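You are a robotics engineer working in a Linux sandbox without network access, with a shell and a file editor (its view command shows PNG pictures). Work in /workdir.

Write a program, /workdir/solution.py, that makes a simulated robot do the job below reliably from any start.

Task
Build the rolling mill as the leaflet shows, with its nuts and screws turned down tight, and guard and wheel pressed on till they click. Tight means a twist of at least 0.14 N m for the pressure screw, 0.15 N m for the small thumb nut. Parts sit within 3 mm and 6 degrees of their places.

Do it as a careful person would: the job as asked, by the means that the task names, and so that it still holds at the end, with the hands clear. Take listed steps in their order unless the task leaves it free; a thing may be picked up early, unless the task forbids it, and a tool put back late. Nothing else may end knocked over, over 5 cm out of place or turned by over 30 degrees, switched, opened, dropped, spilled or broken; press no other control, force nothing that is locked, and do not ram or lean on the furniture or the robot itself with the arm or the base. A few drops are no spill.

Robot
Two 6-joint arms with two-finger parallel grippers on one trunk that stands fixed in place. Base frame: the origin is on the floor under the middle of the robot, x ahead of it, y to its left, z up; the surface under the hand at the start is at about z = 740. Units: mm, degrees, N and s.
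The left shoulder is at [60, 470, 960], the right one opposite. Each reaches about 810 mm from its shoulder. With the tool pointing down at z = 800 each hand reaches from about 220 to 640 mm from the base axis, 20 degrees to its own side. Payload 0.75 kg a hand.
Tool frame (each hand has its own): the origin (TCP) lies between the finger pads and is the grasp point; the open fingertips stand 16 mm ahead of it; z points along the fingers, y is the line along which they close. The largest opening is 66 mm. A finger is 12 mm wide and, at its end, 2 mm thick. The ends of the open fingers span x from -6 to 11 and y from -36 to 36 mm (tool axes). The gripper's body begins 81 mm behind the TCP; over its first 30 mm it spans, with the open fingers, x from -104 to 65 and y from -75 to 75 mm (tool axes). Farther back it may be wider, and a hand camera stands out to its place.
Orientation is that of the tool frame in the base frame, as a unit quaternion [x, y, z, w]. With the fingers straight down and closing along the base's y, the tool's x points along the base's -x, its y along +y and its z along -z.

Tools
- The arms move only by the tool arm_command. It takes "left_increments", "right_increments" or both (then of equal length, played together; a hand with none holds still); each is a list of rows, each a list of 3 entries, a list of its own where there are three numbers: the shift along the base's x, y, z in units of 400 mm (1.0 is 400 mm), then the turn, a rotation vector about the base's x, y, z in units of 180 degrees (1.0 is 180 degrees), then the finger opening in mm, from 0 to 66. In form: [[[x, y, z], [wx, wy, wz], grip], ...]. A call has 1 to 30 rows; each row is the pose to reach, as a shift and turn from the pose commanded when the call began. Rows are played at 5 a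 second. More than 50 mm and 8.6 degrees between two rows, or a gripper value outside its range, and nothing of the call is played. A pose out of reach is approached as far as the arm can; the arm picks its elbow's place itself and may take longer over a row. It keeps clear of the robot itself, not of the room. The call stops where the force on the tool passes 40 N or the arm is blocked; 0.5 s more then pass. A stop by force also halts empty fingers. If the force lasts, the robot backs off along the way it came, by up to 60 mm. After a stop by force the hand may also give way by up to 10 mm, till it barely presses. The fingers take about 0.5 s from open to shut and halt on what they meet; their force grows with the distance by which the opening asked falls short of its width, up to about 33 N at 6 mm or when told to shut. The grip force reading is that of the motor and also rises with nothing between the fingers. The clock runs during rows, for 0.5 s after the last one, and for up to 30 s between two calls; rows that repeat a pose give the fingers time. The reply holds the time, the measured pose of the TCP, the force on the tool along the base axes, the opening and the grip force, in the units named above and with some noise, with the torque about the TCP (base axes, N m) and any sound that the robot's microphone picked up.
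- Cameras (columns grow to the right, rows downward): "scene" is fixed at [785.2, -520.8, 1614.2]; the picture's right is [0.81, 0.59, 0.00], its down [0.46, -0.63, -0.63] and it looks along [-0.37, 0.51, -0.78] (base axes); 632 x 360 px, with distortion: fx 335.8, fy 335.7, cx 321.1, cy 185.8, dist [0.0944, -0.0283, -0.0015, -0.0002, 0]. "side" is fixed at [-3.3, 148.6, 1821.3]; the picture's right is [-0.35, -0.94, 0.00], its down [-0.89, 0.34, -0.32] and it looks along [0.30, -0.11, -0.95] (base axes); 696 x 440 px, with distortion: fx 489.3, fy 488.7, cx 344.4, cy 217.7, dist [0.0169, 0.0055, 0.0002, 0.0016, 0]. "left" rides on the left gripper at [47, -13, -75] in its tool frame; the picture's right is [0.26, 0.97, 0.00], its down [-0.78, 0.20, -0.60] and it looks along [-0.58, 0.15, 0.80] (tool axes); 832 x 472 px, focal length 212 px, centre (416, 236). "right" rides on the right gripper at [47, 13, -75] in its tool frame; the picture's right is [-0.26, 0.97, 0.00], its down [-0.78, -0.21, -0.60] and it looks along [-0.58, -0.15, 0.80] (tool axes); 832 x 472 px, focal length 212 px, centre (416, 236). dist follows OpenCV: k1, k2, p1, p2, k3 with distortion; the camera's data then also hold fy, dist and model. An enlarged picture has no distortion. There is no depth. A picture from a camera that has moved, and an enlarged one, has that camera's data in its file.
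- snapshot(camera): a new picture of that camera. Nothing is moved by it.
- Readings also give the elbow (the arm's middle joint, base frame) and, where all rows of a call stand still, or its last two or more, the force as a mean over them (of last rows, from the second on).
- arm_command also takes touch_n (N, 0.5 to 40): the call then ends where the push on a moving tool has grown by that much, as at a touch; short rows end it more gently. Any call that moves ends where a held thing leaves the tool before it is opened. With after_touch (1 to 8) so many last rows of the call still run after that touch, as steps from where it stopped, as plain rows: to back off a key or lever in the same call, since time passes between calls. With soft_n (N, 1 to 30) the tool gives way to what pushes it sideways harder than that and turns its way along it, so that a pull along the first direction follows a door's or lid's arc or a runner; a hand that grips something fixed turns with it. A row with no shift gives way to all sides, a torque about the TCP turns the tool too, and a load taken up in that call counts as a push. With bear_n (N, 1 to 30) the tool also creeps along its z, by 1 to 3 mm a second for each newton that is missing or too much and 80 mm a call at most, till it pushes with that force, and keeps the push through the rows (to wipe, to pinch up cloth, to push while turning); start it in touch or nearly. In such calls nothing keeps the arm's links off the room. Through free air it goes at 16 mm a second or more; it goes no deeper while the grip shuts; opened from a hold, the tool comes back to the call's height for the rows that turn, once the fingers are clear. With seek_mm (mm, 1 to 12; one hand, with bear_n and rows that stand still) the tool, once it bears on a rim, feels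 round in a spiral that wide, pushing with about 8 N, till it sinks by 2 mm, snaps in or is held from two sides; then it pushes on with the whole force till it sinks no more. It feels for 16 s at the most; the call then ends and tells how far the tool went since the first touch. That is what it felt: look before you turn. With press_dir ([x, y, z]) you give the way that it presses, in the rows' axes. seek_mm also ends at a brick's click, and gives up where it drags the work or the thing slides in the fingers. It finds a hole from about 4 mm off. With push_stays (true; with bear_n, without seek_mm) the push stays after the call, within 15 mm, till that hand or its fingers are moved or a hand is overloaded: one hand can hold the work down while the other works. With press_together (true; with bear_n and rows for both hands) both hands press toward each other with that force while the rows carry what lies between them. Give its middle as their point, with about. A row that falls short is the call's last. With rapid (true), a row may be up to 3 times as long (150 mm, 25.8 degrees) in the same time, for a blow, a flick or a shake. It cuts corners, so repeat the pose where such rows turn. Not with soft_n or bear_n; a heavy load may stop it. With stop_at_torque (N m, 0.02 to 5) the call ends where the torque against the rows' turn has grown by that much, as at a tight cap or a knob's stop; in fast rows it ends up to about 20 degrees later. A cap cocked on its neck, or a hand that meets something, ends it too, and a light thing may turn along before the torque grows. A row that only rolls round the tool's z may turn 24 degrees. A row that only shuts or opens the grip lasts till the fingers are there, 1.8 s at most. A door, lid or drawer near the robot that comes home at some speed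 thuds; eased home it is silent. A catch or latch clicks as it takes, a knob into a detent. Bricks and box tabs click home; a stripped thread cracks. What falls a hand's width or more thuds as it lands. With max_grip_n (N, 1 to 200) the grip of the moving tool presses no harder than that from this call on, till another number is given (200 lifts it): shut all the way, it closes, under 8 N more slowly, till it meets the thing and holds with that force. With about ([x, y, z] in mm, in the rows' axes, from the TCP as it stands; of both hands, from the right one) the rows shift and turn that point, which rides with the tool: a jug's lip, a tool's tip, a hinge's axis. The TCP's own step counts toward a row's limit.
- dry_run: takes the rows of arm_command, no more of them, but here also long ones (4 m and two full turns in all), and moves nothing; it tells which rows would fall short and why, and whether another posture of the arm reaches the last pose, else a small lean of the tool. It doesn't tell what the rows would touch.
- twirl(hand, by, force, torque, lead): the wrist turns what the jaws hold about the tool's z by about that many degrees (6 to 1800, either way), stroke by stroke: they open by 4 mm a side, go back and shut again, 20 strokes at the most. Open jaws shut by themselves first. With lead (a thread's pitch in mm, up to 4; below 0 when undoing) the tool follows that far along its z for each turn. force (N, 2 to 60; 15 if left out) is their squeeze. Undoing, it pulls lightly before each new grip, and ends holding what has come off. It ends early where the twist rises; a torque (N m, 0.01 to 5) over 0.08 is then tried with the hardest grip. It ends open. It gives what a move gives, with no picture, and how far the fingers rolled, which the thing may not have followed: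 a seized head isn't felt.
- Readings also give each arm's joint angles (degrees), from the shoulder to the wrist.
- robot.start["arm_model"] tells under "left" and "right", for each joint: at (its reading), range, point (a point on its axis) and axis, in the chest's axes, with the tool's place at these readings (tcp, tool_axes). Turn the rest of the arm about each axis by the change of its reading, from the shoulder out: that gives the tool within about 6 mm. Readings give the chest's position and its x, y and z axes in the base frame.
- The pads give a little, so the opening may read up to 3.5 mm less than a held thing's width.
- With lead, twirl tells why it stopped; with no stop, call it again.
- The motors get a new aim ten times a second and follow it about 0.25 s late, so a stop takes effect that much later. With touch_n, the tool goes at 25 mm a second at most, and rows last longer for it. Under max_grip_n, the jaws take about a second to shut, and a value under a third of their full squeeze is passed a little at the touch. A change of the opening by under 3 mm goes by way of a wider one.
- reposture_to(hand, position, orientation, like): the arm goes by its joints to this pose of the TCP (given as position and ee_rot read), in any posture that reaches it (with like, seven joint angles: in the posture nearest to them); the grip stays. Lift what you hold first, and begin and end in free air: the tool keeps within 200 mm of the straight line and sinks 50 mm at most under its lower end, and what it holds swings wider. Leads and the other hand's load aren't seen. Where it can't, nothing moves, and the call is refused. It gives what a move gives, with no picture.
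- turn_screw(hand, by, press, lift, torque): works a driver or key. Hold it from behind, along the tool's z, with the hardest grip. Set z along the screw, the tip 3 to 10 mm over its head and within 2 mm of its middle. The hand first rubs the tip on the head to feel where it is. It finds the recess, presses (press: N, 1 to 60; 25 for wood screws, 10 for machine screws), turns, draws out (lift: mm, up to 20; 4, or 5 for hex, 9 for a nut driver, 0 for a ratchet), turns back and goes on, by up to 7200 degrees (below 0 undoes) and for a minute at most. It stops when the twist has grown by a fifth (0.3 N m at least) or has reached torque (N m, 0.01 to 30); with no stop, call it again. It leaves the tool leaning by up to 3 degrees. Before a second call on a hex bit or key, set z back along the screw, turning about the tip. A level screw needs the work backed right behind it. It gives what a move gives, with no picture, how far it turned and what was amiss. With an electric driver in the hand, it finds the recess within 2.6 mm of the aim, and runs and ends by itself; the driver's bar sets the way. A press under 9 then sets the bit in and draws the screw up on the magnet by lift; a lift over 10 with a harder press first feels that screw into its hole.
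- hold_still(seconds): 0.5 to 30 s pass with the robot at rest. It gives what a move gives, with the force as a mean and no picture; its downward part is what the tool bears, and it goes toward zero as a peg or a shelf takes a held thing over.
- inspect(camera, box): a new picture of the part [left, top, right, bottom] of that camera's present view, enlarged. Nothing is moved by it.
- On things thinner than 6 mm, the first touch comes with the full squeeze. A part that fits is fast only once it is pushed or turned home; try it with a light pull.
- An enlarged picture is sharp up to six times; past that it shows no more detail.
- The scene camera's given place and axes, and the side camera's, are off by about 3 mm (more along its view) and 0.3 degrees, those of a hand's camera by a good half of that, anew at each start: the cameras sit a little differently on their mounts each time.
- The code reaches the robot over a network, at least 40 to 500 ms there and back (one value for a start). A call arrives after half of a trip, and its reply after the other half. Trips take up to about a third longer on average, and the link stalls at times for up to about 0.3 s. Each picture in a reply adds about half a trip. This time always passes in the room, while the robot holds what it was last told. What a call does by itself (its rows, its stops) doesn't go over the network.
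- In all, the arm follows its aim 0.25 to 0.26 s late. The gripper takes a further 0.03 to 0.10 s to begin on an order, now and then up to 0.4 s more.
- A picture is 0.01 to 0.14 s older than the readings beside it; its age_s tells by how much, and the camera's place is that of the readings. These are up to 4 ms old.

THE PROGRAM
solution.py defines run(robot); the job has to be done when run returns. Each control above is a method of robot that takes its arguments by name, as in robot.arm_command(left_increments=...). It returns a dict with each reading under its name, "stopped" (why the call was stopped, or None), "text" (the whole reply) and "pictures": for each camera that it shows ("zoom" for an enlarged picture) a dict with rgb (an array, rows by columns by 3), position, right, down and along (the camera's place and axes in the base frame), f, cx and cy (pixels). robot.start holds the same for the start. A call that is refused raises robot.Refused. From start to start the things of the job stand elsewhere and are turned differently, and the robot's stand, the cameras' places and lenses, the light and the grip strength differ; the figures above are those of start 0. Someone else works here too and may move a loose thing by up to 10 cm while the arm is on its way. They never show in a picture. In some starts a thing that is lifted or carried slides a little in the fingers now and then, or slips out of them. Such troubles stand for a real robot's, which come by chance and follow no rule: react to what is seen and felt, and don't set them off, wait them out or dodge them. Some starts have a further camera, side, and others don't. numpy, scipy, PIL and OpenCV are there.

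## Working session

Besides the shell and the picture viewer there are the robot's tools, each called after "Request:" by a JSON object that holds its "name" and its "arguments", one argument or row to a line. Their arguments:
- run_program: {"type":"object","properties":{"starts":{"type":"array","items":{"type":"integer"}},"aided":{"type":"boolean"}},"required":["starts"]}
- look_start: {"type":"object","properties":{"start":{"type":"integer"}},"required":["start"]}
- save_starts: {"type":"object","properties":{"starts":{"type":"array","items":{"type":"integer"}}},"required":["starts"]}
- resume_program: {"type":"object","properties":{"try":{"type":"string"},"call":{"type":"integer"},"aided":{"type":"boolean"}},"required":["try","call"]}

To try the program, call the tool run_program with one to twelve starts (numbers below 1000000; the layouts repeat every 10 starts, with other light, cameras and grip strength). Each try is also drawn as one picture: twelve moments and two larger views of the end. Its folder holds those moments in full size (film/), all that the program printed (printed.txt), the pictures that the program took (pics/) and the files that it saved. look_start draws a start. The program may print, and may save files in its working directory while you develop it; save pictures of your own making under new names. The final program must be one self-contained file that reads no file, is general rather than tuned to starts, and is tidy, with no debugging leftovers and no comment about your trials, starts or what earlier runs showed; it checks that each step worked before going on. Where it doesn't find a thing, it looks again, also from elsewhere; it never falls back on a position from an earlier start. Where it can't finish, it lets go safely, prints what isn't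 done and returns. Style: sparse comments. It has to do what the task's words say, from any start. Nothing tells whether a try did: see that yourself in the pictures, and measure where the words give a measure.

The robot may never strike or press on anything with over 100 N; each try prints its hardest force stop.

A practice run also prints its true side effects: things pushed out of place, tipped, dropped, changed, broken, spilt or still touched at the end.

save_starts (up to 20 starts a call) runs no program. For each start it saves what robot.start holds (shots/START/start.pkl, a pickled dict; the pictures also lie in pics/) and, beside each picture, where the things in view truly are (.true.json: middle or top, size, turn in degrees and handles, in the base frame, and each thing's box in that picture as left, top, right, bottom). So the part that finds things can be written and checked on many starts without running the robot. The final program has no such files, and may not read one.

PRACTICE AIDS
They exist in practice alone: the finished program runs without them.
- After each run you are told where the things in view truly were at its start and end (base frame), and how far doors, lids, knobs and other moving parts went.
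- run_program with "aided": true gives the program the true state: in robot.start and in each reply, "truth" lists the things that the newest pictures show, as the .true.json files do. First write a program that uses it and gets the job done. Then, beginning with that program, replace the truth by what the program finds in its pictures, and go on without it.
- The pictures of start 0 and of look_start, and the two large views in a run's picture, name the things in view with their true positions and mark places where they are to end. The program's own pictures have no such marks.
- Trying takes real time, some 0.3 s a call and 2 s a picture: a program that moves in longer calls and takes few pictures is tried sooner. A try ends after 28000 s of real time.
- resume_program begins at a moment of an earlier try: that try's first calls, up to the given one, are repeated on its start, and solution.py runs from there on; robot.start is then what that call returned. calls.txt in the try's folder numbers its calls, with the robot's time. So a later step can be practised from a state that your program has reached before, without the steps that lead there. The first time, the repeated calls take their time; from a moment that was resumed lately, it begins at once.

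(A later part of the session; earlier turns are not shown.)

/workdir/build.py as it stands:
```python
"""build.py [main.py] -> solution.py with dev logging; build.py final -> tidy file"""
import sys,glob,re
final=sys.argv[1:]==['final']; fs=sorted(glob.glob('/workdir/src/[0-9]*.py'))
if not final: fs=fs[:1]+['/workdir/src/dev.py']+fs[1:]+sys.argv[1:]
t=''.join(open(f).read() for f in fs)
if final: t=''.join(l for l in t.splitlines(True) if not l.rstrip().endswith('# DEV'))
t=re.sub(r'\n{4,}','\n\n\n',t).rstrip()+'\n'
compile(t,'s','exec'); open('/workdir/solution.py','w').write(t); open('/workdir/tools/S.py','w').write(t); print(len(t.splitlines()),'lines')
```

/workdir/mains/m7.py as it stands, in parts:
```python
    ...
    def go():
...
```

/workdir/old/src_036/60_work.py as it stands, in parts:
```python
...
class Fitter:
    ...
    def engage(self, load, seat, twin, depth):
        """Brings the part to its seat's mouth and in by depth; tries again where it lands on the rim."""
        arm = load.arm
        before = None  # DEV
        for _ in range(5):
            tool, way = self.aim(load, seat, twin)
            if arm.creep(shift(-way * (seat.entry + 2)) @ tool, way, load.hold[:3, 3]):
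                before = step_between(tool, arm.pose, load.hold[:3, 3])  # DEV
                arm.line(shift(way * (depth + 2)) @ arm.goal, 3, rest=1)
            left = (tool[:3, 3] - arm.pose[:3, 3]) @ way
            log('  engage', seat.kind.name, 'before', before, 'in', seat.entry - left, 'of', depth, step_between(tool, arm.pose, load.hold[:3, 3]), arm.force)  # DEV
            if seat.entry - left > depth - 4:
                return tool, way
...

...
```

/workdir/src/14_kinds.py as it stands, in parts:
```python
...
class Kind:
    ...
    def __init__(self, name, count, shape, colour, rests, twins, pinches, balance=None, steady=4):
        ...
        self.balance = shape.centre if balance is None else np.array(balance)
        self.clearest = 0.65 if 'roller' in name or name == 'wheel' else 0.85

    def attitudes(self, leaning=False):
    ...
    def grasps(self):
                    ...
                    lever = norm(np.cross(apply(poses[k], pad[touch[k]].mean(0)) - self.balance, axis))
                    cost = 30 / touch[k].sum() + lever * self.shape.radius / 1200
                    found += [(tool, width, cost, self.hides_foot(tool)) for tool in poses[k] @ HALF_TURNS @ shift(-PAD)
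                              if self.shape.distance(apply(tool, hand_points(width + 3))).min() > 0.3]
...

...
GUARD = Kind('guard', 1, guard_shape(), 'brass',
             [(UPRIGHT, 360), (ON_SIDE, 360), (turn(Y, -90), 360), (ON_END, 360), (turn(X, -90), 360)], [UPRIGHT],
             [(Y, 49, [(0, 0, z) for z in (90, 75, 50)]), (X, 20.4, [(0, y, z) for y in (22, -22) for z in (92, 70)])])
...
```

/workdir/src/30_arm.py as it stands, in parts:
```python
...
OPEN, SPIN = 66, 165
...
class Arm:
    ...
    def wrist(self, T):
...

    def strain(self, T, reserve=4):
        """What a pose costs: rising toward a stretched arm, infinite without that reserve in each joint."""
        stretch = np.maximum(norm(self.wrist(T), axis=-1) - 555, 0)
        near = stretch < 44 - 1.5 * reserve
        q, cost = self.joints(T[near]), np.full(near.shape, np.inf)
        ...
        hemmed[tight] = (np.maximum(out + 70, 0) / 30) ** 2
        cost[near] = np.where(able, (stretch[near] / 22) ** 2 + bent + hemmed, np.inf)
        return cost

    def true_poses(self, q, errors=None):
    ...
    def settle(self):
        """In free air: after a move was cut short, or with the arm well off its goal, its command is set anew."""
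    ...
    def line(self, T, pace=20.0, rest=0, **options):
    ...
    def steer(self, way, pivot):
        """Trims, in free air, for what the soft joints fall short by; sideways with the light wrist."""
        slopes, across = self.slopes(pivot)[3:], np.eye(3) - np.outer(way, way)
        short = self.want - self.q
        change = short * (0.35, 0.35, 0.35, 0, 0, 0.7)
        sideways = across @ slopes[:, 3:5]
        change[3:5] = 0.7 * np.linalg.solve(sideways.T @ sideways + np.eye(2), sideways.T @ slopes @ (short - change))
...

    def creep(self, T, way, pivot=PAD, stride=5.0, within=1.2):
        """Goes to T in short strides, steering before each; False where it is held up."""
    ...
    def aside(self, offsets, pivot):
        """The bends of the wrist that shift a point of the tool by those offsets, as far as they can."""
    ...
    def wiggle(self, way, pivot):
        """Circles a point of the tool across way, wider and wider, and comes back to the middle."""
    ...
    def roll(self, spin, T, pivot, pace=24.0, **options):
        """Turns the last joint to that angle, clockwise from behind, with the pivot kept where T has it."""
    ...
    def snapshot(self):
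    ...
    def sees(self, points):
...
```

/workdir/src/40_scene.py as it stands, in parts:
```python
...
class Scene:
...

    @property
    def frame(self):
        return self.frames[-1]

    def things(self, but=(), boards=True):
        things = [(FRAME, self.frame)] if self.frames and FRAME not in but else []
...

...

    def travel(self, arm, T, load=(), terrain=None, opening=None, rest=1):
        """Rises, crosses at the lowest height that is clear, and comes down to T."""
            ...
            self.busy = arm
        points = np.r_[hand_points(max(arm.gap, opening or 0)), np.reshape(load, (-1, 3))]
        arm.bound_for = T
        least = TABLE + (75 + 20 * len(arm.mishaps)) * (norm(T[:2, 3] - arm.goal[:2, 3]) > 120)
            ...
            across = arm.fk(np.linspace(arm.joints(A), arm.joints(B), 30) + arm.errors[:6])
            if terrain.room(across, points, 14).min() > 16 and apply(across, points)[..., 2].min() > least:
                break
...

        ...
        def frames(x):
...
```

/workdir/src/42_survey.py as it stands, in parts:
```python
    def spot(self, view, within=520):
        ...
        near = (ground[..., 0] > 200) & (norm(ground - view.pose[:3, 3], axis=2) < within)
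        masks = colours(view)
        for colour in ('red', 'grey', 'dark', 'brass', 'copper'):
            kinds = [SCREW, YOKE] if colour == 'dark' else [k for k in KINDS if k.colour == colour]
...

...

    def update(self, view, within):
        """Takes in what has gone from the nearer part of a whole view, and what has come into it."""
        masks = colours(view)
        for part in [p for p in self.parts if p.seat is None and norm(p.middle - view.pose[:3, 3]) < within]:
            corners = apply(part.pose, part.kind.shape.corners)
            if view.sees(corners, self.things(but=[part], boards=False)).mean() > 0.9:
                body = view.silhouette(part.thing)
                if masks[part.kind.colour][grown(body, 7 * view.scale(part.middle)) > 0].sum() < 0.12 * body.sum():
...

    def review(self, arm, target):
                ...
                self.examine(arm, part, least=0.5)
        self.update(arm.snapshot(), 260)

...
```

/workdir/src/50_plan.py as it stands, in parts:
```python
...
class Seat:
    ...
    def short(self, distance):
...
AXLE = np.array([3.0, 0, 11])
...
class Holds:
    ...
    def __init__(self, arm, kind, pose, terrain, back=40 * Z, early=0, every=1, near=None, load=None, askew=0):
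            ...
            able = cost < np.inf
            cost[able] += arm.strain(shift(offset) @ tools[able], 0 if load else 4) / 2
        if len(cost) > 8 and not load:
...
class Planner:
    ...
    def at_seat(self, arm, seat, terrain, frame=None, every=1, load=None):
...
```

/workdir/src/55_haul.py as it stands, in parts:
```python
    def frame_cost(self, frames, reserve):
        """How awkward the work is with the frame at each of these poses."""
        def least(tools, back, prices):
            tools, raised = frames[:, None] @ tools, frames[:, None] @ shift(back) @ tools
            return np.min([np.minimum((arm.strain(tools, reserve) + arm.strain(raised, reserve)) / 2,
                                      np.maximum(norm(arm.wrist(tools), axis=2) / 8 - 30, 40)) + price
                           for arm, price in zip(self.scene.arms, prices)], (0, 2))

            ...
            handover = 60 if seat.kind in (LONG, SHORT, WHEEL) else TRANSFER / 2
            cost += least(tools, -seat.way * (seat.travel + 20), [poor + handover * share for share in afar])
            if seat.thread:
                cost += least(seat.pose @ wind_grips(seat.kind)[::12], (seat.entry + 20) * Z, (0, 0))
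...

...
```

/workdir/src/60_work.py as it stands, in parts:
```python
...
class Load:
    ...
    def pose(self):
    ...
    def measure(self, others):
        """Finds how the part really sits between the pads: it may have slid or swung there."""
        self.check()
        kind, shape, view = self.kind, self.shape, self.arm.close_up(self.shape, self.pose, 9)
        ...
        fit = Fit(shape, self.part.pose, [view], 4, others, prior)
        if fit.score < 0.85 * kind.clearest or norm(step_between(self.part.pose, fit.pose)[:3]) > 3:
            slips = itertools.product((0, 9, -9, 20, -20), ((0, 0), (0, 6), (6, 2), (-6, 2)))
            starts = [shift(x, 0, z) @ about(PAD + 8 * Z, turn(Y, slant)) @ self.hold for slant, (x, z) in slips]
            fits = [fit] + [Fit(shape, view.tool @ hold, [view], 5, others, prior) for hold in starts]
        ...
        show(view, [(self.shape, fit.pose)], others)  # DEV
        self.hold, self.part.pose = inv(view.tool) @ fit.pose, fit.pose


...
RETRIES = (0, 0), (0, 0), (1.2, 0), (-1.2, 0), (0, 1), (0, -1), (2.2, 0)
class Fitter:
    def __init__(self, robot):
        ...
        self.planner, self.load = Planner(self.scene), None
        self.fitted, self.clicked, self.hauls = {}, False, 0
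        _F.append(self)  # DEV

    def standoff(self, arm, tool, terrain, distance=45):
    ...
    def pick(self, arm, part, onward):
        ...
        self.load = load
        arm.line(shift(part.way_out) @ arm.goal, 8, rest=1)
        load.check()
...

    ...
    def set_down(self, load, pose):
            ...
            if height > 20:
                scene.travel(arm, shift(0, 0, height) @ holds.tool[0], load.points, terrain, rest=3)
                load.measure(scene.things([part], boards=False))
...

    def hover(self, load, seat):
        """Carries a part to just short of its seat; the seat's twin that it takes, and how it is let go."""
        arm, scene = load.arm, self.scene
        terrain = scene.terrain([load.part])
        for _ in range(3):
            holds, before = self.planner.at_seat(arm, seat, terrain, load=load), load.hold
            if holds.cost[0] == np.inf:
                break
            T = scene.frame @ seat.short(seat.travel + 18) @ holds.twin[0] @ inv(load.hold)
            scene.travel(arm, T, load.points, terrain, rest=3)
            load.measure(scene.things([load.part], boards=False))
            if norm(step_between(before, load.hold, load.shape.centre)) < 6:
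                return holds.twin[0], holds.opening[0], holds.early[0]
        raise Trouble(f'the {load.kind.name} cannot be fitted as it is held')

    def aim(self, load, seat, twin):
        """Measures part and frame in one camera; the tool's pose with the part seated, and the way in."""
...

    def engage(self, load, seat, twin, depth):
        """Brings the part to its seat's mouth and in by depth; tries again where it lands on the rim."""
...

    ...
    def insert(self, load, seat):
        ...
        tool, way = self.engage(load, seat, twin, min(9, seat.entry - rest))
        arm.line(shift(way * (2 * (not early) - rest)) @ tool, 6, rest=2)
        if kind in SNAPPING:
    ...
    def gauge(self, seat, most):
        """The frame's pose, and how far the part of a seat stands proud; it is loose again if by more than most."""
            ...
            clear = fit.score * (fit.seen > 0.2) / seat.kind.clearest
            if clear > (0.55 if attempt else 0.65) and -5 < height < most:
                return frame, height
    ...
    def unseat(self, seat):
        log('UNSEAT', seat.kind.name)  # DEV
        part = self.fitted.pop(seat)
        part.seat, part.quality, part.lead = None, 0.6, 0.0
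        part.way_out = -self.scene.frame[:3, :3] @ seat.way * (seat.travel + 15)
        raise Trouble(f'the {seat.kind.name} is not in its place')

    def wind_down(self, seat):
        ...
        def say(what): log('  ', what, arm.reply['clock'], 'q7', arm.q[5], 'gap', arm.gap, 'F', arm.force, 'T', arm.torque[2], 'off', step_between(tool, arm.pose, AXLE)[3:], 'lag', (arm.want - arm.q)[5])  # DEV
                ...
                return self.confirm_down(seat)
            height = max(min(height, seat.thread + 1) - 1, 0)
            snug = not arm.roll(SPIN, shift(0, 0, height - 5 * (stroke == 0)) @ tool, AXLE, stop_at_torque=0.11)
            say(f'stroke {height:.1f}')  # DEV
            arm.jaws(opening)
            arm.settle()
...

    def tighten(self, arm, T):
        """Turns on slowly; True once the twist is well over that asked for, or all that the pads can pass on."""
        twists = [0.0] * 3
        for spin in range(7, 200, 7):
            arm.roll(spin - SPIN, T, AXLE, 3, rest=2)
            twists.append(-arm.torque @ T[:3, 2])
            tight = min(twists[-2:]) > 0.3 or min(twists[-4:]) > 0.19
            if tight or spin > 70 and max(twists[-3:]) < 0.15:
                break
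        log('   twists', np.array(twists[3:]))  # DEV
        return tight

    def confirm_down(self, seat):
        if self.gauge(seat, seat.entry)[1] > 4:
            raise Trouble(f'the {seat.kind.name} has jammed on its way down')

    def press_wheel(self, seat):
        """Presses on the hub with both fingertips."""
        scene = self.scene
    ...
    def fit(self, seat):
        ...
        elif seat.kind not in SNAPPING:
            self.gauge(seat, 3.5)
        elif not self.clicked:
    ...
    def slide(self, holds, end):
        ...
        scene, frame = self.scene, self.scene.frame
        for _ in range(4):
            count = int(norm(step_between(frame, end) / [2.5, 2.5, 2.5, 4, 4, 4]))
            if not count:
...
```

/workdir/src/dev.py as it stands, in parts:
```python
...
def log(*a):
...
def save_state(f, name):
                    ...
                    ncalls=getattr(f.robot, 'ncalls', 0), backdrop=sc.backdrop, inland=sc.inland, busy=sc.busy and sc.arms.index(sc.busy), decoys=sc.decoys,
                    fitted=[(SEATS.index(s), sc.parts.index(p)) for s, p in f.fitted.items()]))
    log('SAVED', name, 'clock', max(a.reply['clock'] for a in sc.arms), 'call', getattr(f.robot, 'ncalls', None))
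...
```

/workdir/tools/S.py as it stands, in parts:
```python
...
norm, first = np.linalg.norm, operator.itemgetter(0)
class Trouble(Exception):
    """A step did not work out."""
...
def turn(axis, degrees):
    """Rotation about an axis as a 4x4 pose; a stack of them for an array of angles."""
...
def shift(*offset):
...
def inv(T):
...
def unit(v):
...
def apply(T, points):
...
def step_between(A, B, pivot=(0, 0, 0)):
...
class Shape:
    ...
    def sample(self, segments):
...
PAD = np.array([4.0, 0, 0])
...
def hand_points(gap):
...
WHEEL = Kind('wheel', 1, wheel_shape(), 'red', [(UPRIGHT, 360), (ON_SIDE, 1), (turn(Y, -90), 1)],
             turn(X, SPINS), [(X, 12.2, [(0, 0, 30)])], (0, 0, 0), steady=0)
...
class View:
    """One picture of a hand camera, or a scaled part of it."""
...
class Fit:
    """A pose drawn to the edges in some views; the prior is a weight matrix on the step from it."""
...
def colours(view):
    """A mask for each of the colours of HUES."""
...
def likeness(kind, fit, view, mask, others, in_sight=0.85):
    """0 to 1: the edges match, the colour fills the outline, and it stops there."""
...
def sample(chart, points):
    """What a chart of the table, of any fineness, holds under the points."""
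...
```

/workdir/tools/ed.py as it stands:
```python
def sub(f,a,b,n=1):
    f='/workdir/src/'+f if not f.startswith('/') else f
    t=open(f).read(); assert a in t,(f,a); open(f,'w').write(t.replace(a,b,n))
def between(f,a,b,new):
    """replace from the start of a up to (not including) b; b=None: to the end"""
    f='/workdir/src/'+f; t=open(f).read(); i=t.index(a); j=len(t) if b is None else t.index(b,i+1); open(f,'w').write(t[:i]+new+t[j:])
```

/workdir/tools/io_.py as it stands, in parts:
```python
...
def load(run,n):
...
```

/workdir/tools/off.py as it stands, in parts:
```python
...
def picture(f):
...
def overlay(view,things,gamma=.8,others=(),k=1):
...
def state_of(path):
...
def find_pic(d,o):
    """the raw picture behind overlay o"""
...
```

View /workdir/pics/m.png

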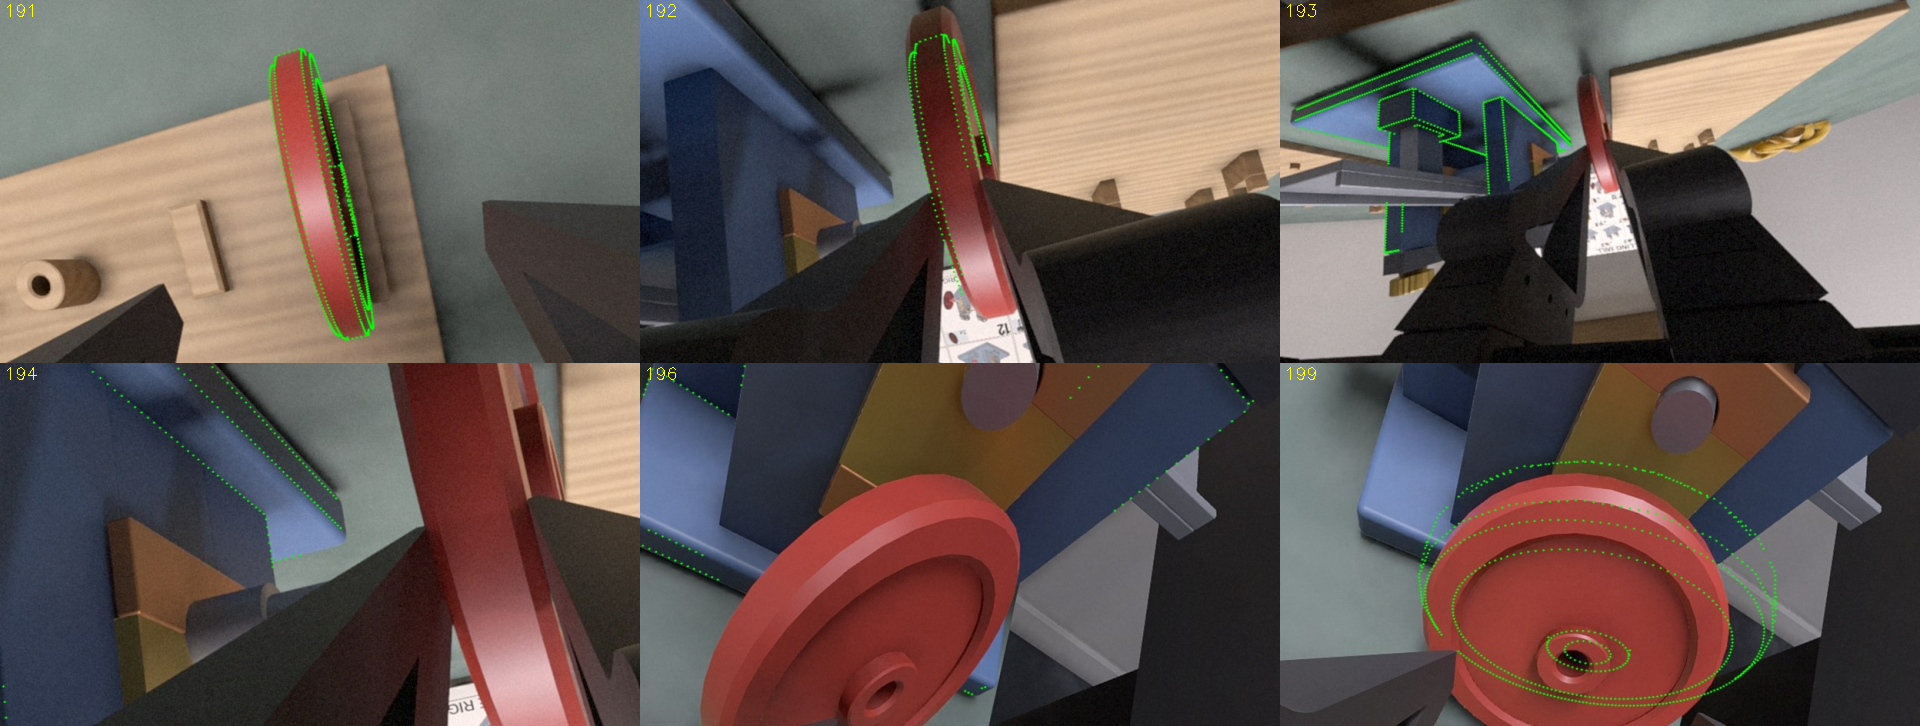

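```bash
cd /workdir/tools && cat off.py; grep -h -B3 -A9 "engage wheel" ../runs/03[0-8]_start*/log.txt | grep -v "creep\|\[o" | cut -c1-140 | tail -60
```

```text
"""offline access to a run's pictures with its calibration"""
import os,sys,pickle,glob,json,types
os.chdir('/workdir/tools')
from S import *
import S
from mont import mont
S.log=lambda *a:None
def rundirs(run): return sorted(glob.glob(f'/workdir/runs/{int(run):03d}_start*'),key=lambda d:int(d.split('start')[-1]))
def picture(f):
    p=json.load(open(f[:-4]+'.json')); p['rgb']=cv2.imread(f)[:,:,::-1].copy(); return p
def arms_of(d):
    c=pickle.load(open(d+'/cal.pkl','rb')); rb=types.SimpleNamespace(start=pickle.load(open('/workdir/shots/0/start.pkl','rb')))
    sc=Scene(rb)
    for a,e,m in zip(sc.arms,c['errors'],c['mount']): a.errors=e; a.given_mount=m; a.gap=66
    sc.frames=[c['frame']]
    if '/015_' in d:
        sc.sightings=[(s[0],0,*s[2:]) for s in c['sight']]; sc.adjust(); sc.adjust()
    return sc,c
def overlay(view,things,gamma=.8,others=(),k=1):
    im=((view.rgb[:,:,::-1]/255.)**gamma*255).astype('u1').copy(); im=cv2.resize(im,None,fx=k,fy=k,interpolation=cv2.INTER_CUBIC)
    for sh,T in things:
        for x,y in (view.edges(sh,T,[o for o in others if o[1] is not T])[1]+.5)*k-.5: cv2.circle(im,(int(x*16),int(y*16)),13,(0,255,0),-1,cv2.LINE_AA,4)
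    return im
def truth(n):
    o={}
    for f in glob.glob(f'/workdir/shots/{n%10}/pics/*.true.json'):
        j=json.load(open(f)); j=j['things'] if isinstance(j,dict) and 'things' in j else j
        for t in j: o[(t['name'],tuple(t['centre']))]=t
    return list(o.values())
def view_of(run,n,arm):
    return View(picture(glob.glob(f'{rundirs(run)[0]}/pics/{n:03d}_*.png')[0]),arm)
def tri(*obs):
    A=np.zeros((3,3)); b=np.zeros(3)
    for v,uv in obs:
        d=unit(v.ground(uv,0)-v.pose[:3,3]); M=np.eye(3)-np.outer(d,d); A+=M; b+=M@v.pose[:3,3]
    return np.linalg.solve(A,b)
def scene_of(n):
    sc,c=arms_of(rundirs(15)[n]); s=pickle.load(open(f'/workdir/tools/scene{n}.pkl','rb'))
    v=types.SimpleNamespace(pose=shift(400,0,1050))
    sc.parts=[Part(KINDS[k],T,q,v) for k,T,q in s['parts']]; sc.boards=[(BOARDS[k],T) for k,T in s['boards']]; sc.backdrop,sc.inland=s['backdrop'],s['inland']; sc.missing(); return sc
def state_of(path):
    rb=types.SimpleNamespace(start=None); return load_state(rb,path)
def surveyed(n): return state_of(f'/workdir/runs/020_start{20+n}/surveyed.pkl')
def tmap(sc,but=(),marks=()):
    h=sc.terrain(but).maps[0]-TABLE; im=cv2.applyColorMap((np.clip(h/260,0,1)**.5*255).astype('u1'),cv2.COLORMAP_TURBO)
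    im[(sc.inland.repeat(4,0).repeat(4,1)<=0)]//=2
    for p in marks: cv2.circle(im,(int(p[1]-CORNER[1]),int(p[0]-CORNER[0])),2,(255,255,255),-1)
    return im[::-1,::-1][100:,100:1500]
def find_pic(d,o):
    """the raw picture behind overlay o"""
    import re
    lines=open(d+'/log.txt').read(); n=len(re.findall(r'\[o\d+\]',lines)); fs=sorted(glob.glob(d+'/pics/*.png'),key=lambda f:int(os.path.basename(f).split('_')[0]))
    ref=cv2.imread(f'{d}/o{o:03d}.jpg',0)[::8,::8].astype('f4'); k=int(len(fs)*o/n); best=(-1,None)
    for f in sorted(fs,key=lambda f:abs(fs.index(f)-k)):
        im=cv2.imread(f,0)[::8,::8].astype('f4')
        if im.shape==ref.shape: best=max(best,(np.corrcoef(im.ravel(),ref.ravel())[0,1],f))
        if best[0]>.97: break
    return best[1]
 engage wheel before [-0.35 -0.55 0.08 0.79 16.02 -0.03] in 7.86 of 8 [-0.41 -0.18 0.21 -0.74 6.86 -0.41] [ 3.4 29.6 -6.7]
EXC File "solution.py", line 146, in guarded | try: fn() | File "solution.py", line 2129, in go | arm.line(tool,3,rest=2); log('at',step_bet
SAVED end clock 628.70 call 442
--
 engage wheel before [-0.2 -0.72 0.34 -0.31 18.21 -0.84] in 9.51 of 11 [-0.17 -0.34 0.26 -0.65 5.41 -0.42] [ 3.8 29.7 -5.8]
press wheel 0 0 [inf inf] [ 0.7 -0.62 -0.35]
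EXC File "solution.py", line 2189, in go | f.press_wheel(seat) | File "solution.py", line 2008, in press_wheel | raise Trouble('no hand gets
SAVED end clock 491.50 call 340
--
 engage wheel before [ 0.08 -0.37 -0.05 -0.2 17.07 -1.03] in 10.26 of 11 [-0.11 -0.37 0.15 0.14 4.74 -0.23] [ 3.9 28.4 -6.2]
press wheel 0 5 [-1.57 inf] [-0.09 -0.72 -0.68]
 frame 0.76 0.07 [-0.07 -0.21 -0.38 -0.53 0.27 0.2 ]
 wheel 0.33 0.94 [ 1.47 1.3 2.9 2.58 -2.09 2.19]
--
 engage wheel before [-0.07 -0.02 0.06 -1.58 16.2 0.5 ] in 7.17 of 9 [-0.07 -0.3 0.39 -0.19 8.16 0.92] [ 2.6 23.3 -9.9]
 press [-0.08 -0.34 0.19 1.51 1.29 0.94] [ 3.2 22.5 -9.4] 11.80
 press [ 0. -0.25 0.24 0.99 1.87 0.99] [ 3.1 23.2 -9.9] 11.80
 in wheel early 0.00 short 0.75 [-0. -0.48 0.06 2.84 1.35 2.04] [ -2.6 -20.5 2.4] False
press wheel 0 5 [-1.43 inf] [-0.04 -0.73 -0.68]
 frame 0.84 0.07 [ 0.06 -0.29 0.07 -0.53 0.67 0.06]
--
 engage wheel before [ -0.46 0.14 0.1 -5.05 -18.37 -0.39] in 7.40 of 9 [-0.48 0.14 -0.05 -1.61 -7.73 -0.05] [-18.3 -15.9 0.8]
 press [-0.25 0.22 0.21 -0.07 -3.3 -0.32] [-19. -17.8 1. ] 11.50
 press [-0.39 0.57 0.74 -0.38 -5.2 -0.25] [-22.8 -23.8 2.1] 11.50
 in wheel early 0.00 short 1.52 [-0.16 0.1 0.18 -0.26 -1.51 0.16] [21.8 19. -4.4] False
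press wheel 1 3 [ inf -1.28] [-0.02 0.73 -0.68]
 frame 0.79 0.08 [-0.04 -0.36 -2.01 -3.54 -0.1 0.42]
--
 engage wheel before [ 0.21 -0.28 0.6 -11.35 15.99 0.65] in 3.98 of 9 [ 0.21 -0.36 1.19 -7.81 9.22 0.13] [ 5.3 27.6 -12.4]
 held wheel 0.77 0.57 [-1.02 0.07 -0.49 3.7 0.88 1.26] 11.70
 frame 0.68 0.25 [-0.04 0.22 -0.57 0.66 1.25 1.9 ]
 engage wheel before [ 0.01 -0.26 0.55 -10.47 15.62 0.24] in 3.12 of 9 [-0.22 -0.26 1.02 -8.86 9.15 -0.23] [ 5.9 29.5 -11.6]
 held wheel 0.77 0.59 [-0.3 0.7 0.01 2.39 0.22 0.62] 11.70
 frame 0.68 0.25 [-0.04 0.18 -0.68 1.05 1.03 1.64]
 engage wheel before [ 0.05 -0.1 0.46 -10.07 16.06 0.65] in 6.69 of 9 [ 0.17 0.03 0.42 -5.18 7.04 -0.94] [ 6.5 27.7 -11.4]
 press [ 0.28 0.15 0.71 -3.06 1.63 -0.97] [ 6.1 27.1 -11.9] 11.70
 press [ 0.28 0.15 0.71 -4.04 3.15 -0.87] [ 4.2 25.8 -12.3] 11.70
 in wheel early 0.00 short 1.26 [ 0.38 -0.1 0.12 -0.19 1.42 1.74] [ -5.3 -22.7 3.5] False
press wheel 0 6 [-0.59 inf] [ 0.14 -0.78 -0.61]
 frame 0.63 0.09 [-0.33 0.03 -0.99 2.01 0.57 -0.21]
--
 engage wheel 0 0 in 8.81 of 9 [ 0.11 -0.26] [-22.2 -11.9 0.1]
 engage wheel 0 0 in 8.81 of 9 [ 0.11 -0.26] [-22.2 -11.9 0.1]
 press [-0.28 0.24 0.24 1.05 -3.88 -0.24] [-24.1 -15.3 1.6] 11.50
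 press [-0.27 0.08 0.24 0.8 -4.14 -0.43] [-23.4 -15.9 1.2] 11.50
 in wheel early 0.00 short -1.41 [-0.31 0.08 0.49 1.19 1.33 -0.58] [15. 8.9 -1.9] False
press wheel 1 3 [ inf -2.02] [-0.13 0.72 -0.68]
 frame 0.66 0.05 [-0.23 -0.16 0.21 1.09 -1.18 0.21]
--
 engage wheel 0 0 in 6.79 of 9 [-1.93 3.67] [ 2.7 27.9 -5.9]
 engage wheel 0 0 in 6.79 of 9 [-1.93 3.67] [ 2.7 27.9 -5.9]
 press [0.69 0. 0.47 0.22 2.75 5.98] [ 3. 22.3 -6.5] 0.00
STOP right 3422.00 stopped in row 1 (right hand): the held thing left the tool; the commanded pose is now the measured one [-0.1 -3.5 -0.3]
 in wheel early 0.00 short 0.44 [ 0.88 -0.09 0.3 1.53 0.58 8.96] [-1.1 -4.8 -6.2] False
press wheel 0 5 [-1.69 inf] [-0.11 -0.72 -0.68]
 frame 0.75 0.07 [ 0.33 -0.25 -0.2 0.03 1.28 0.56]
```

```bash
cd /workdir/tools && cat > t33.py <<'E'
from off import *
import time
d='/workdir/runs/038_start45'; f=state_of(d+'/hauled.pkl'); sc=f.scene; arm=sc.arms[1]; arm.gap=11.7
view=View(picture(find_pic(d,192)),arm); kind=WHEEL; shape=kind.shape
axes=np.kron(np.eye(2),view.tool[:3,:3]); prior=axes@np.diag(np.array([0.7,4,0.7,3,1,2.5])**-2)@axes.T
mask=colours(view)['red']; res=[]
print(PAD)
for sgn in (1,-1):
  for x in range(-40,41,8):
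    for z in range(20,61,8):
        hold=shift(x,0,z)@turn(Z,90*sgn)
        fit=Fit(shape,view.tool@hold,[view],5,[],prior)
        res.append((likeness(kind,fit,view,mask,[],0.4),fit.score,fit.seen,sgn,(inv(view.tool)@fit.pose)[:3,3],fit))
res.sort(key=lambda r:-r[0])
for r in res[:8]+res[20:60:4]: print(np.round(r[:3],2),r[3],r[4],np.round(r[5].info,2))
cv2.imwrite('/workdir/pics/m.png',overlay(view,[(shape,res[0][5].pose)]))
E
python3 t33.py
```

```text
[4. 0. 0.]
[0.66 0.71 0.54] 1 [-6.31  1.42 59.87] [0.71 0.89 0.   0.54]
[0.62 0.66 0.54] 1 [-6.6   1.68 57.34] [0.66 0.89 0.   0.54]
[0.52 0.61 0.53] -1 [-9.01  0.37 59.02] [0.61 0.92 0.11 0.53]
[0.51 0.62 0.52] -1 [-9.76  0.66 55.21] [0.62 0.92 0.14 0.52]
[0.51 0.56 0.5 ] 1 [-1.68  1.38 60.07] [0.56 0.82 0.   0.5 ]
[0.47 0.52 0.49] 1 [-1.31  1.93 55.02] [0.52 0.81 0.   0.49]
[0.46 0.51 0.5 ] -1 [-1.02  1.41 59.6 ] [0.51 0.79 0.   0.5 ]
[0.45 0.53 0.42] 1 [ 6.58  1.98 52.04] [0.53 0.74 0.   0.42]
[0.34 0.45 0.42] 1 [22.81  2.14 43.56] [0.45 0.6  0.01 0.42]
[0.32 0.45 0.48] 1 [-10.67   1.32  36.63] [0.45 0.81 0.2  0.48]
[0.31 0.49 0.45] 1 [-16.34   0.95  45.85] [0.49 0.91 0.33 0.45]
[0.29 0.43 0.39] -1 [16.8   0.08 35.46] [0.43 0.5  0.03 0.39]
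[0.26 0.38 0.4 ] -1 [22.65 -0.14 43.96] [0.38 0.54 0.05 0.4 ]
[0.25 0.43 0.4 ] -1 [24.71  0.51 18.45] [0.43 0.35 0.01 0.4 ]
[0.23 0.4  0.43] -1 [-16.52   1.27  29.04] [0.4  0.79 0.35 0.43]
[0.22 0.44 0.38] -1 [31.15 -0.36 19.  ] [0.44 0.32 0.06 0.38]
[0.22 0.39 0.42] 1 [24.78  0.16 28.71] [0.39 0.4  0.12 0.42]
[0.21 0.4  0.4 ] 1 [-22.88   0.98  36.34] [0.4  0.85 0.41 0.4 ]
```

```bash
cd /workdir && cat > /tmp/e.py <<'E'
import sys; sys.path.insert(0,'/workdir/tools')
from ed import *
# heavy loads
sub('30_arm.py','''    def strain(self, T, reserve=4):
        """What a pose costs: rising toward a stretched arm, infinite without that reserve in each joint."""
        stretch = np.maximum(norm(self.wrist(T), axis=-1) - 555, 0)
''','''    def strain(self, T, reserve=4, heavy=False):
        """What a pose costs: rising toward a stretched arm, infinite without that reserve in each joint.

        Far out, the shoulder cannot lift a heavy load.
        """
        stretch = np.maximum(norm(self.wrist(T), axis=-1) - 555, 0)
        overload = heavy * np.maximum(norm(self.wrist(T)[..., :2], axis=-1) - 490, 0)
''')
sub('30_arm.py','''        cost[near] = np.where(able, (stretch[near] / 22) ** 2 + bent + hemmed, np.inf)
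        return cost
''','''        cost[near] = np.where(able, bent + hemmed, np.inf)
        return cost + (stretch / 22) ** 2 + (overload / 15) ** 2
''')
sub('30_arm.py','''        short = self.want - self.q
        change = short''','''        short = self.want - self.q
        self.slack[:3] = np.where(abs(short) > 0.5, np.sign(short), self.slack)[:3]
        change = short''')
sub('30_arm.py','''            for _ in range(4):
                self.steer(way, pivot)''','''            for _ in range(5):
                self.steer(way, pivot)''')
sub('14_kinds.py','''        self.clearest = 0.65 if 'roller' in name or name == 'wheel' else 0.85
''','''        self.heavy = 'roller' in name
        self.clearest = 0.65 if self.heavy or name == 'wheel' else 0.85
''')
sub('14_kinds.py','''                    cost = 30 / touch[k].sum() + lever * self.shape.radius / 1200
''','''                    shallow = max(pad[touch[k], 2].min() - 7, 0)
                    cost = 30 / touch[k].sum() + lever * self.shape.radius / 1200 + (shallow / 3) ** 2
''')
sub('50_plan.py','''0 if load else 4) / 2''','''0 if load else 4, kind.heavy) / 2''')
sub('55_haul.py','''        def least(tools, back, prices):
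            tools, raised = frames[:, None] @ tools, frames[:, None] @ shift(back) @ tools
            return np.min([np.minimum((arm.strain(tools, reserve) + arm.strain(raised, reserve)) / 2,
''','''        def least(tools, back, prices, heavy=False):
            tools, raised = frames[:, None] @ tools, frames[:, None] @ shift(back) @ tools
            return np.min([np.minimum((arm.strain(tools, reserve, heavy) + arm.strain(raised, reserve, heavy)) / 2,
''')
sub('55_haul.py','''            cost += least(tools, -seat.way * (seat.travel + 20), [poor + handover * share for share in afar])
''','''            prices = [poor + handover * share for share in afar]
            cost += least(tools, -seat.way * (seat.travel + 20), prices, seat.kind.heavy)
''')
sub('40_scene.py','''    def travel(self, arm, T, load=(), terrain=None, opening=None, rest=1):''','''    def travel(self, arm, T, load=None, terrain=None, opening=None, rest=1):''')
sub('40_scene.py','''        points = np.r_[hand_points(max(arm.gap, opening or 0)), np.reshape(load, (-1, 3))]
''','''        points, clearance = hand_points(max(arm.gap, opening or 0)), 16
        if load:
            points, clearance = np.r_[points, apply(load.hold, load.shape.corners)], 20 + 14 * load.kind.heavy
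''')
sub('40_scene.py','''.min() > 16 and apply''','''.min() > clearance and apply''')
sub('60_work.py','''    @property
    def points(self):
        return apply(self.hold, self.shape.corners)

''','')
sub('60_work.py','''holds.tool[0], load.points, terrain''','''holds.tool[0], load, terrain''')
sub('60_work.py','''T, load.points, terrain''','''T, load, terrain''')
sub('60_work.py','''        arm.line(shift(part.way_out) @ arm.goal, 8, rest=1)''','''        arm.line(shift(part.way_out + 15 * part.kind.heavy * Z) @ arm.goal, 8, rest=1)''')
# measuring the hold
sub('60_work.py','''        """Finds how the part really sits between the pads: it may have slid or swung there."""
''','''        """Finds how the part really sits between the pads; False if it has slid or swung there."""
''')
sub('60_work.py','''        if fit.score < 0.85 * kind.clearest or norm(step_between(self.part.pose, fit.pose)[:3]) > 3:
            slips = itertools.product((0, 9, -9, 20, -20), ((0, 0), (0, 6), (6, 2), (-6, 2)))
''','''        if kind is WHEEL or fit.score < 0.88 * kind.clearest or norm(step_between(self.part.pose, fit.pose)[:3]) > 3:
            slips = itertools.product((0, 9, -9, 20, -20), ((0, 0), (0, 6), (0, 11), (0, -5), (6, 2), (-6, 2)))
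''')
sub('60_work.py','''        self.hold, self.part.pose = inv(view.tool) @ fit.pose, fit.pose
''','''        slip = step_between(self.hold, inv(view.tool) @ fit.pose, shape.centre)
        self.hold, self.part.pose = inv(view.tool) @ fit.pose, fit.pose
        return norm(slip[:3]) < 7 and norm(slip[3:]) < 5
''')
between('60_work.py','''    def hover(self, load, seat):''','''    def aim(self''','''    def hover(self, load, seat):
        """Carries a part to just short of its seat; the seat's twin that it takes, and how it is let go."""
        arm, scene = load.arm, self.scene
        terrain = scene.terrain([load.part])
        for _ in range(3):
            holds = self.planner.at_seat(arm, seat, terrain, load=load)
            if holds.cost[0] == np.inf:
                break
            T = scene.frame @ seat.short(seat.travel + 18) @ holds.twin[0] @ inv(load.hold)
            scene.travel(arm, T, load, terrain, rest=3)
            if load.measure(scene.things([load.part], boards=False)):
                return holds.twin[0], holds.opening[0], holds.early[0]
        raise Trouble(f'the {load.kind.name} cannot be fitted as it is held')

''')
between('60_work.py','''    def engage(self, load''','''        arm.line(shift(way * (2 * (not early)''','''    def engage(self, load, seat, tool, way, depth, miss):
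        """Brings the part to its seat's mouth, beside the aim by miss, and in by depth; False if it lands on the rim."""
        arm, foot = load.arm, load.hold[:3, 3]
        side = unit(np.cross(way, apply(tool, foot) - apply(tool, arm.given_mount[:3, 3])))
        offset = miss[0] * np.cross(side, way) + miss[1] * side
        if seat.kind is GUARD:
            offset = 1.5 * (offset - self.scene.frame[:3, 0])

        def inside():
            log('  engage', seat.kind.name, miss, 'in', seat.entry - (tool - arm.pose)[:3, 3] @ way, 'of', depth, step_between(tool, arm.pose, foot)[3:] @ np.c_[np.cross(side, way), side], arm.force)  # DEV
            return seat.entry - (tool - arm.pose)[:3, 3] @ way > depth - 3

        if arm.creep(shift(offset - way * (seat.entry + 2.5)) @ tool, way, foot, within=0.7):
            arm.line(shift(way * (depth + 4)) @ arm.goal, 3, rest=1)
            if not inside():
                arm.wiggle(way, foot)
        return inside()

    def insert(self, load, seat):
        """Puts a part into its seat, or onto its thread, and lets go of it."""
        arm, part, kind = load.arm, load.part, seat.kind
        others, firm = self.scene.things([part], boards=False), False
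        for miss in RETRIES:
            if not firm:
                twin, opening, early = self.hover(load, seat)
            arm.clicked, rest, firm = False, early + seat.thread, True
            tool, way = self.aim(load, seat, twin)
            if self.engage(load, seat, tool, way, min(9, seat.entry - rest), miss) and (firm := load.measure(others)):
                break
            left = (tool - arm.pose)[:3, 3] @ way
            arm.line(shift(-way * (max(left, seat.entry) + 14)) @ tool, 6, rest=3)
            arm.settle()
            firm &= load.measure(others)
        else:
            raise Trouble(f'the {kind.name} does not go in')
''')
# gauge
sub('60_work.py','''            if clear > (0.55 if attempt else 0.65) and -5 < height < most:''','''            if clear > 0.8 - 0.03 * attempt - 0.06 * self.redone[seat] and -5 < height < most:''')
sub('60_work.py','''        part = self.fitted.pop(seat)
''','''        part = self.fitted.pop(seat)
        self.redone[seat] += 1
        self.turns[seat] = 0
''')
sub('60_work.py','''        self.fitted, self.clicked, self.hauls = {}, False, 0
''','''        self.fitted, self.clicked, self.hauls = {}, False, 0
        self.redone, self.turns = collections.Counter(), collections.Counter()
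''')
sub('60_work.py','''            self.gauge(seat, 3.5)''','''            self.gauge(seat, 5)''')
sub('60_work.py','''            say(f'stroke {height:.1f}')  # DEV
''','''            self.turns[seat] += (arm.sign * arm.q[5] + SPIN) / 360
            say(f'stroke {height:.1f} turns {self.turns[seat]:.1f}')  # DEV
''')
between('60_work.py','''    def tighten(self''','''    def press_wheel''','''    def tighten(self, arm, T):
        """Turns on slowly; True once the twist has been well over that asked for, the wrist's friction aside."""
        twists = [0.0] * 3
        for spin in range(7, 200, 7):
            arm.roll(spin - SPIN, T, AXLE, 3, rest=2)
            twists.append(-arm.torque @ T[:3, 2])
            tight = sorted(twists)[-2] > 0.3 or sorted(twists)[-4] > 0.235
            if tight or spin > 70 and max(twists[-5:]) < 0.15:
                break
        log('   twists', np.array(twists[3:]))  # DEV
        return tight

    def confirm_down(self, seat):
        """The threads rise by 1 mm a turn: a part that has stopped after too few turns must be seen to be down."""
        if self.turns[seat] < seat.thread - 1.5 and self.gauge(seat, seat.entry)[1] > 4:
            raise Trouble(f'the {seat.kind.name} has jammed on its way down')

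''')
# presence
sub('42_survey.py','''    def update(self, view, within):
        """Takes in what has gone from the nearer part of a whole view, and what has come into it."""
        masks = colours(view)
        for part in [p for p in self.parts if p.seat is None and norm(p.middle - view.pose[:3, 3]) < within]:
            corners = apply(part.pose, part.kind.shape.corners)
            if view.sees(corners, self.things(but=[part], boards=False)).mean() > 0.9:
''','''    def update(self, view, within, target=None):
        """Takes in what has gone from the nearer part of a whole view, and what has come into it."""
        masks = colours(view)
        masks['copper'] = masks['brass'] = masks['copper'] | masks['brass']
        for part in [p for p in self.parts if p.seat is None and norm(p.middle - view.pose[:3, 3]) < within]:
            corners = apply(part.pose, part.kind.shape.corners)
            if part is not target and view.sees(corners, self.things(but=[part], boards=False)).mean() > 0.9:
''')
sub('42_survey.py','''        self.update(arm.snapshot(), 260)''','''        self.update(arm.snapshot(), 260, target)''')
sub('42_survey.py','''        masks = colours(view)
        for colour in ('red\'''','''        if self.inland is not None:
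            near &= sample(self.inland, ground) > 0
        masks = colours(view)
        for colour in ('red\'''')
sub('dev.py','''sc.parts.index(p)) for s, p in f.fitted.items()]''','''sc.parts.index(p)) for s, p in f.fitted.items() if p in sc.parts]''')
E
python3 /tmp/e.py && python3 build.py mains/m7.py && python3 tools/lint.py; grep -h "stroke\|DONE 1[3-8]" runs/038_start44/log.txt | cut -c1-60 | tail -24
```

```text
2515 lines
attribute? holds items 2461
  stroke 5.0 2388.70 q7 164.68 gap 21.40 F [5.3 6.3 6.6] T 0
  stroke 4.0 2400.30 q7 164.48 gap 21.40 F [1.8 0.5 0.3] T 0
  stroke 3.0 2414.70 q7 164.21 gap 21.40 F [ 1.2 1.2 -2.3] T
  stroke 2.0 2427.80 q7 164.63 gap 21.40 F [-0.5 -0.7 -3.7] 
  stroke 1.0 2440.00 q7 164.53 gap 21.40 F [ 2.4 0.1 -1.6] T
  stroke 0.0 2451.80 q7 164.38 gap 21.40 F [3.9 4.8 0.5] T 0
  stroke 0.0 2462.50 q7 53.56 gap 21.80 F [-4.4 -4.1 -0.1] T
DONE 16 nut 2483.70
  stroke 8.0 2556.50 q7 164.93 gap 27.90 F [ 1.8 -1.6 5.5] T
  stroke 7.0 2568.20 q7 164.52 gap 27.90 F [5.1 2.4 2.7] T 0
  stroke 6.0 2580.10 q7 164.52 gap 27.90 F [ 1.5 -0.5 -0.5] 
  stroke 5.0 2593.70 q7 164.46 gap 27.90 F [ 3.3 2. -0.8] T 
  stroke 4.0 2605.00 q7 164.38 gap 27.90 F [-1.1 -1.8 0.1] T
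  stroke 3.0 2616.30 q7 164.61 gap 27.90 F [ 2.8 0.9 -0.3] T
  stroke 2.0 2627.20 q7 20.94 gap 27.90 F [-0.5 -0.3 0.9] T 
DONE 17 pressure screw 2643.40
  stroke 8.0 2710.30 q7 164.03 gap 28.30 F [ 0.3 -0.3 3.7] T
  stroke 7.0 2723.40 q7 164.52 gap 28.30 F [6.5 7.9 1.7] T 0
  stroke 6.0 2734.60 q7 164.23 gap 28.60 F [2.3 1.3 0.3] T 0
  stroke 5.0 2745.60 q7 164.06 gap 28.30 F [-2. -2.7 1.5] T 
  stroke 4.0 2756.20 q7 164.62 gap 28.30 F [-2.2 -2.4 0.3] T
  stroke 3.0 2768.90 q7 164.23 gap 28.60 F [-1.5 -2.7 0.3] T
  stroke 2.0 2780.00 q7 31.82 gap 28.30 F [-5.6 -4.7 -0.6] T
DONE 18 pressure screw 2795.20
```

```bash
cd /workdir && cat > /tmp/e.py <<'E'
import sys; sys.path.insert(0,'/workdir/tools')
from ed import *
sub('60_work.py','''            tight = sorted(twists)[-2] > 0.3 or sorted(twists)[-4] > 0.235
''','''            tight = sorted(twists)[-2] > 0.3 or sorted(twists)[-4] > (0.235 if spin < 180 else 0.2)
''')
sub('60_work.py','''        """The threads rise by 1 mm a turn: a part that has stopped after too few turns must be seen to be down."""
        if self.turns[seat] < seat.thread - 1.5 and''','''        """The threads take about six turns: a part that has stopped after fewer must be seen to be down."""
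        if self.turns[seat] < 5 and''')
sub('60_work.py','''            height = max(min(height, seat.thread + 1) - 1, 0)''','''            height = max(min(height, seat.thread + 1) - seat.thread / 6.5, 0)''')
E
python3 /tmp/e.py && python3 build.py mains/m7.py && python3 tools/lint.py; cd tools; cat t16.py | head -30; timeout 500 python3 t16.py 2 4 9 2>&1 | cut -c1-220
```

```text
2515 lines
attribute? holds items 2461
from off import *
import time
np.set_printoptions(linewidth=250,suppress=True,precision=1)
for s in SEATS:
    t0=time.time(); T,c=seat_tools(s)
    if not sys.argv[1:]: print(s.kind.name,len(T),c.min().round(1),c.max().round(1),'%.1f'%(time.time()-t0),end='; ')
print(len(frame_grips()[0]))
for n in map(int,sys.argv[1:] or range(10)):
    S.log=lambda *a:None; f=surveyed(n); sc=f.scene; pl=f.planner
    print(n,sc.frame[:2,3],round(heading(sc.frame)),pl.frame_cost(sc.frame[None],4),end=' ')
    for i in range(4):
        t0=time.time(); h=pl.haul(8+9*i)
        if h is None: break
        sc.frames.append(h.end); sc.parts=[p for p in sc.parts if p not in h.in_way]
        print('->',sc.frame[:2,3],round(heading(sc.frame)),pl.frame_cost(sc.frame[None],4),'inl',sample(sc.inland,sc.frame[:3,3]).round(),'moves',len(h.in_way),'z',h.grips[:,2,3],'%.0fs'%(time.time()-t0),end=' ')
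    out=[]
    for seat in SEATS:
            t=sc.terrain()
            out.append(seat.kind.name[:2]+' '+'/'.join('%.0f'%(pl.at_seat(a,seat,t).cost+seat.kind.grasps[2]).min() for a in sc.arms))
            p=Part(seat.kind,sc.frame@seat.pose,2,types.SimpleNamespace(pose=shift(0,0,0))); p.seat=seat.pose
            sc.parts.append(p)
            if seat.kind in (LONG,SHORT): sc.parts=[q for q in sc.parts if q.kind is not seat.kind or q is p]
    print('\n   ',', '.join(out).replace('inf','-'))
64
2 [525.9  81.8] -94 [358.2] -> [363.  22.] -85 [45.8] inl 96.0 moves 2 z [78. 78.] 4s 
    ha 2/2, ha 2/1, lo 4/6, do 1/1, do 1/1, sh 1/3, ha 3/3, ha 3/3, fe 6/-, fe 2/1, gu 2/-, yo 1/1, yo 1/2, nu 1/1, nu 1/1, nu 1/2, nu 1/1, pr 1/1, pr 1/2, wh -/4
4 [536.2 -51. ] -88 [498.2] -> [341. -77.] -115 [32.4] inl 68.0 moves 4 z [78. 62.] 3s 
    ha 3/3, ha 2/2, lo 4/3, do 1/1, do 1/1, sh 3/1, ha 3/3, ha 3/3, fe -/2, fe 2/2, gu 1/3, yo 1/1, yo 1/1, nu 2/1, nu 2/1, nu 2/1, nu 1/1, pr 2/1, pr 1/1, wh 9/3
9 [547.8 110.3] 138 [596.7] -> [396. 110.] 120 [79.3] inl 72.0 moves 2 z [62. 62.] 3s -> [418. 121.] 129 [46.1] inl 92.0 moves 0 z [62. 62.] 1s 
    ha 2/1, ha 2/2, lo 3/9, do 1/1, do 1/1, sh 1/13, ha 3/3, ha 3/3, fe 2/1, fe 2/-, gu 3/14, yo 1/1, yo 1/1, nu 1/2, nu 1/5, nu 1/2, nu 1/3, pr 1/3, pr 1/2, wh 3/3
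```

```bash
cd /workdir && cp -r src old/src_039
```

```text
(no output)
```

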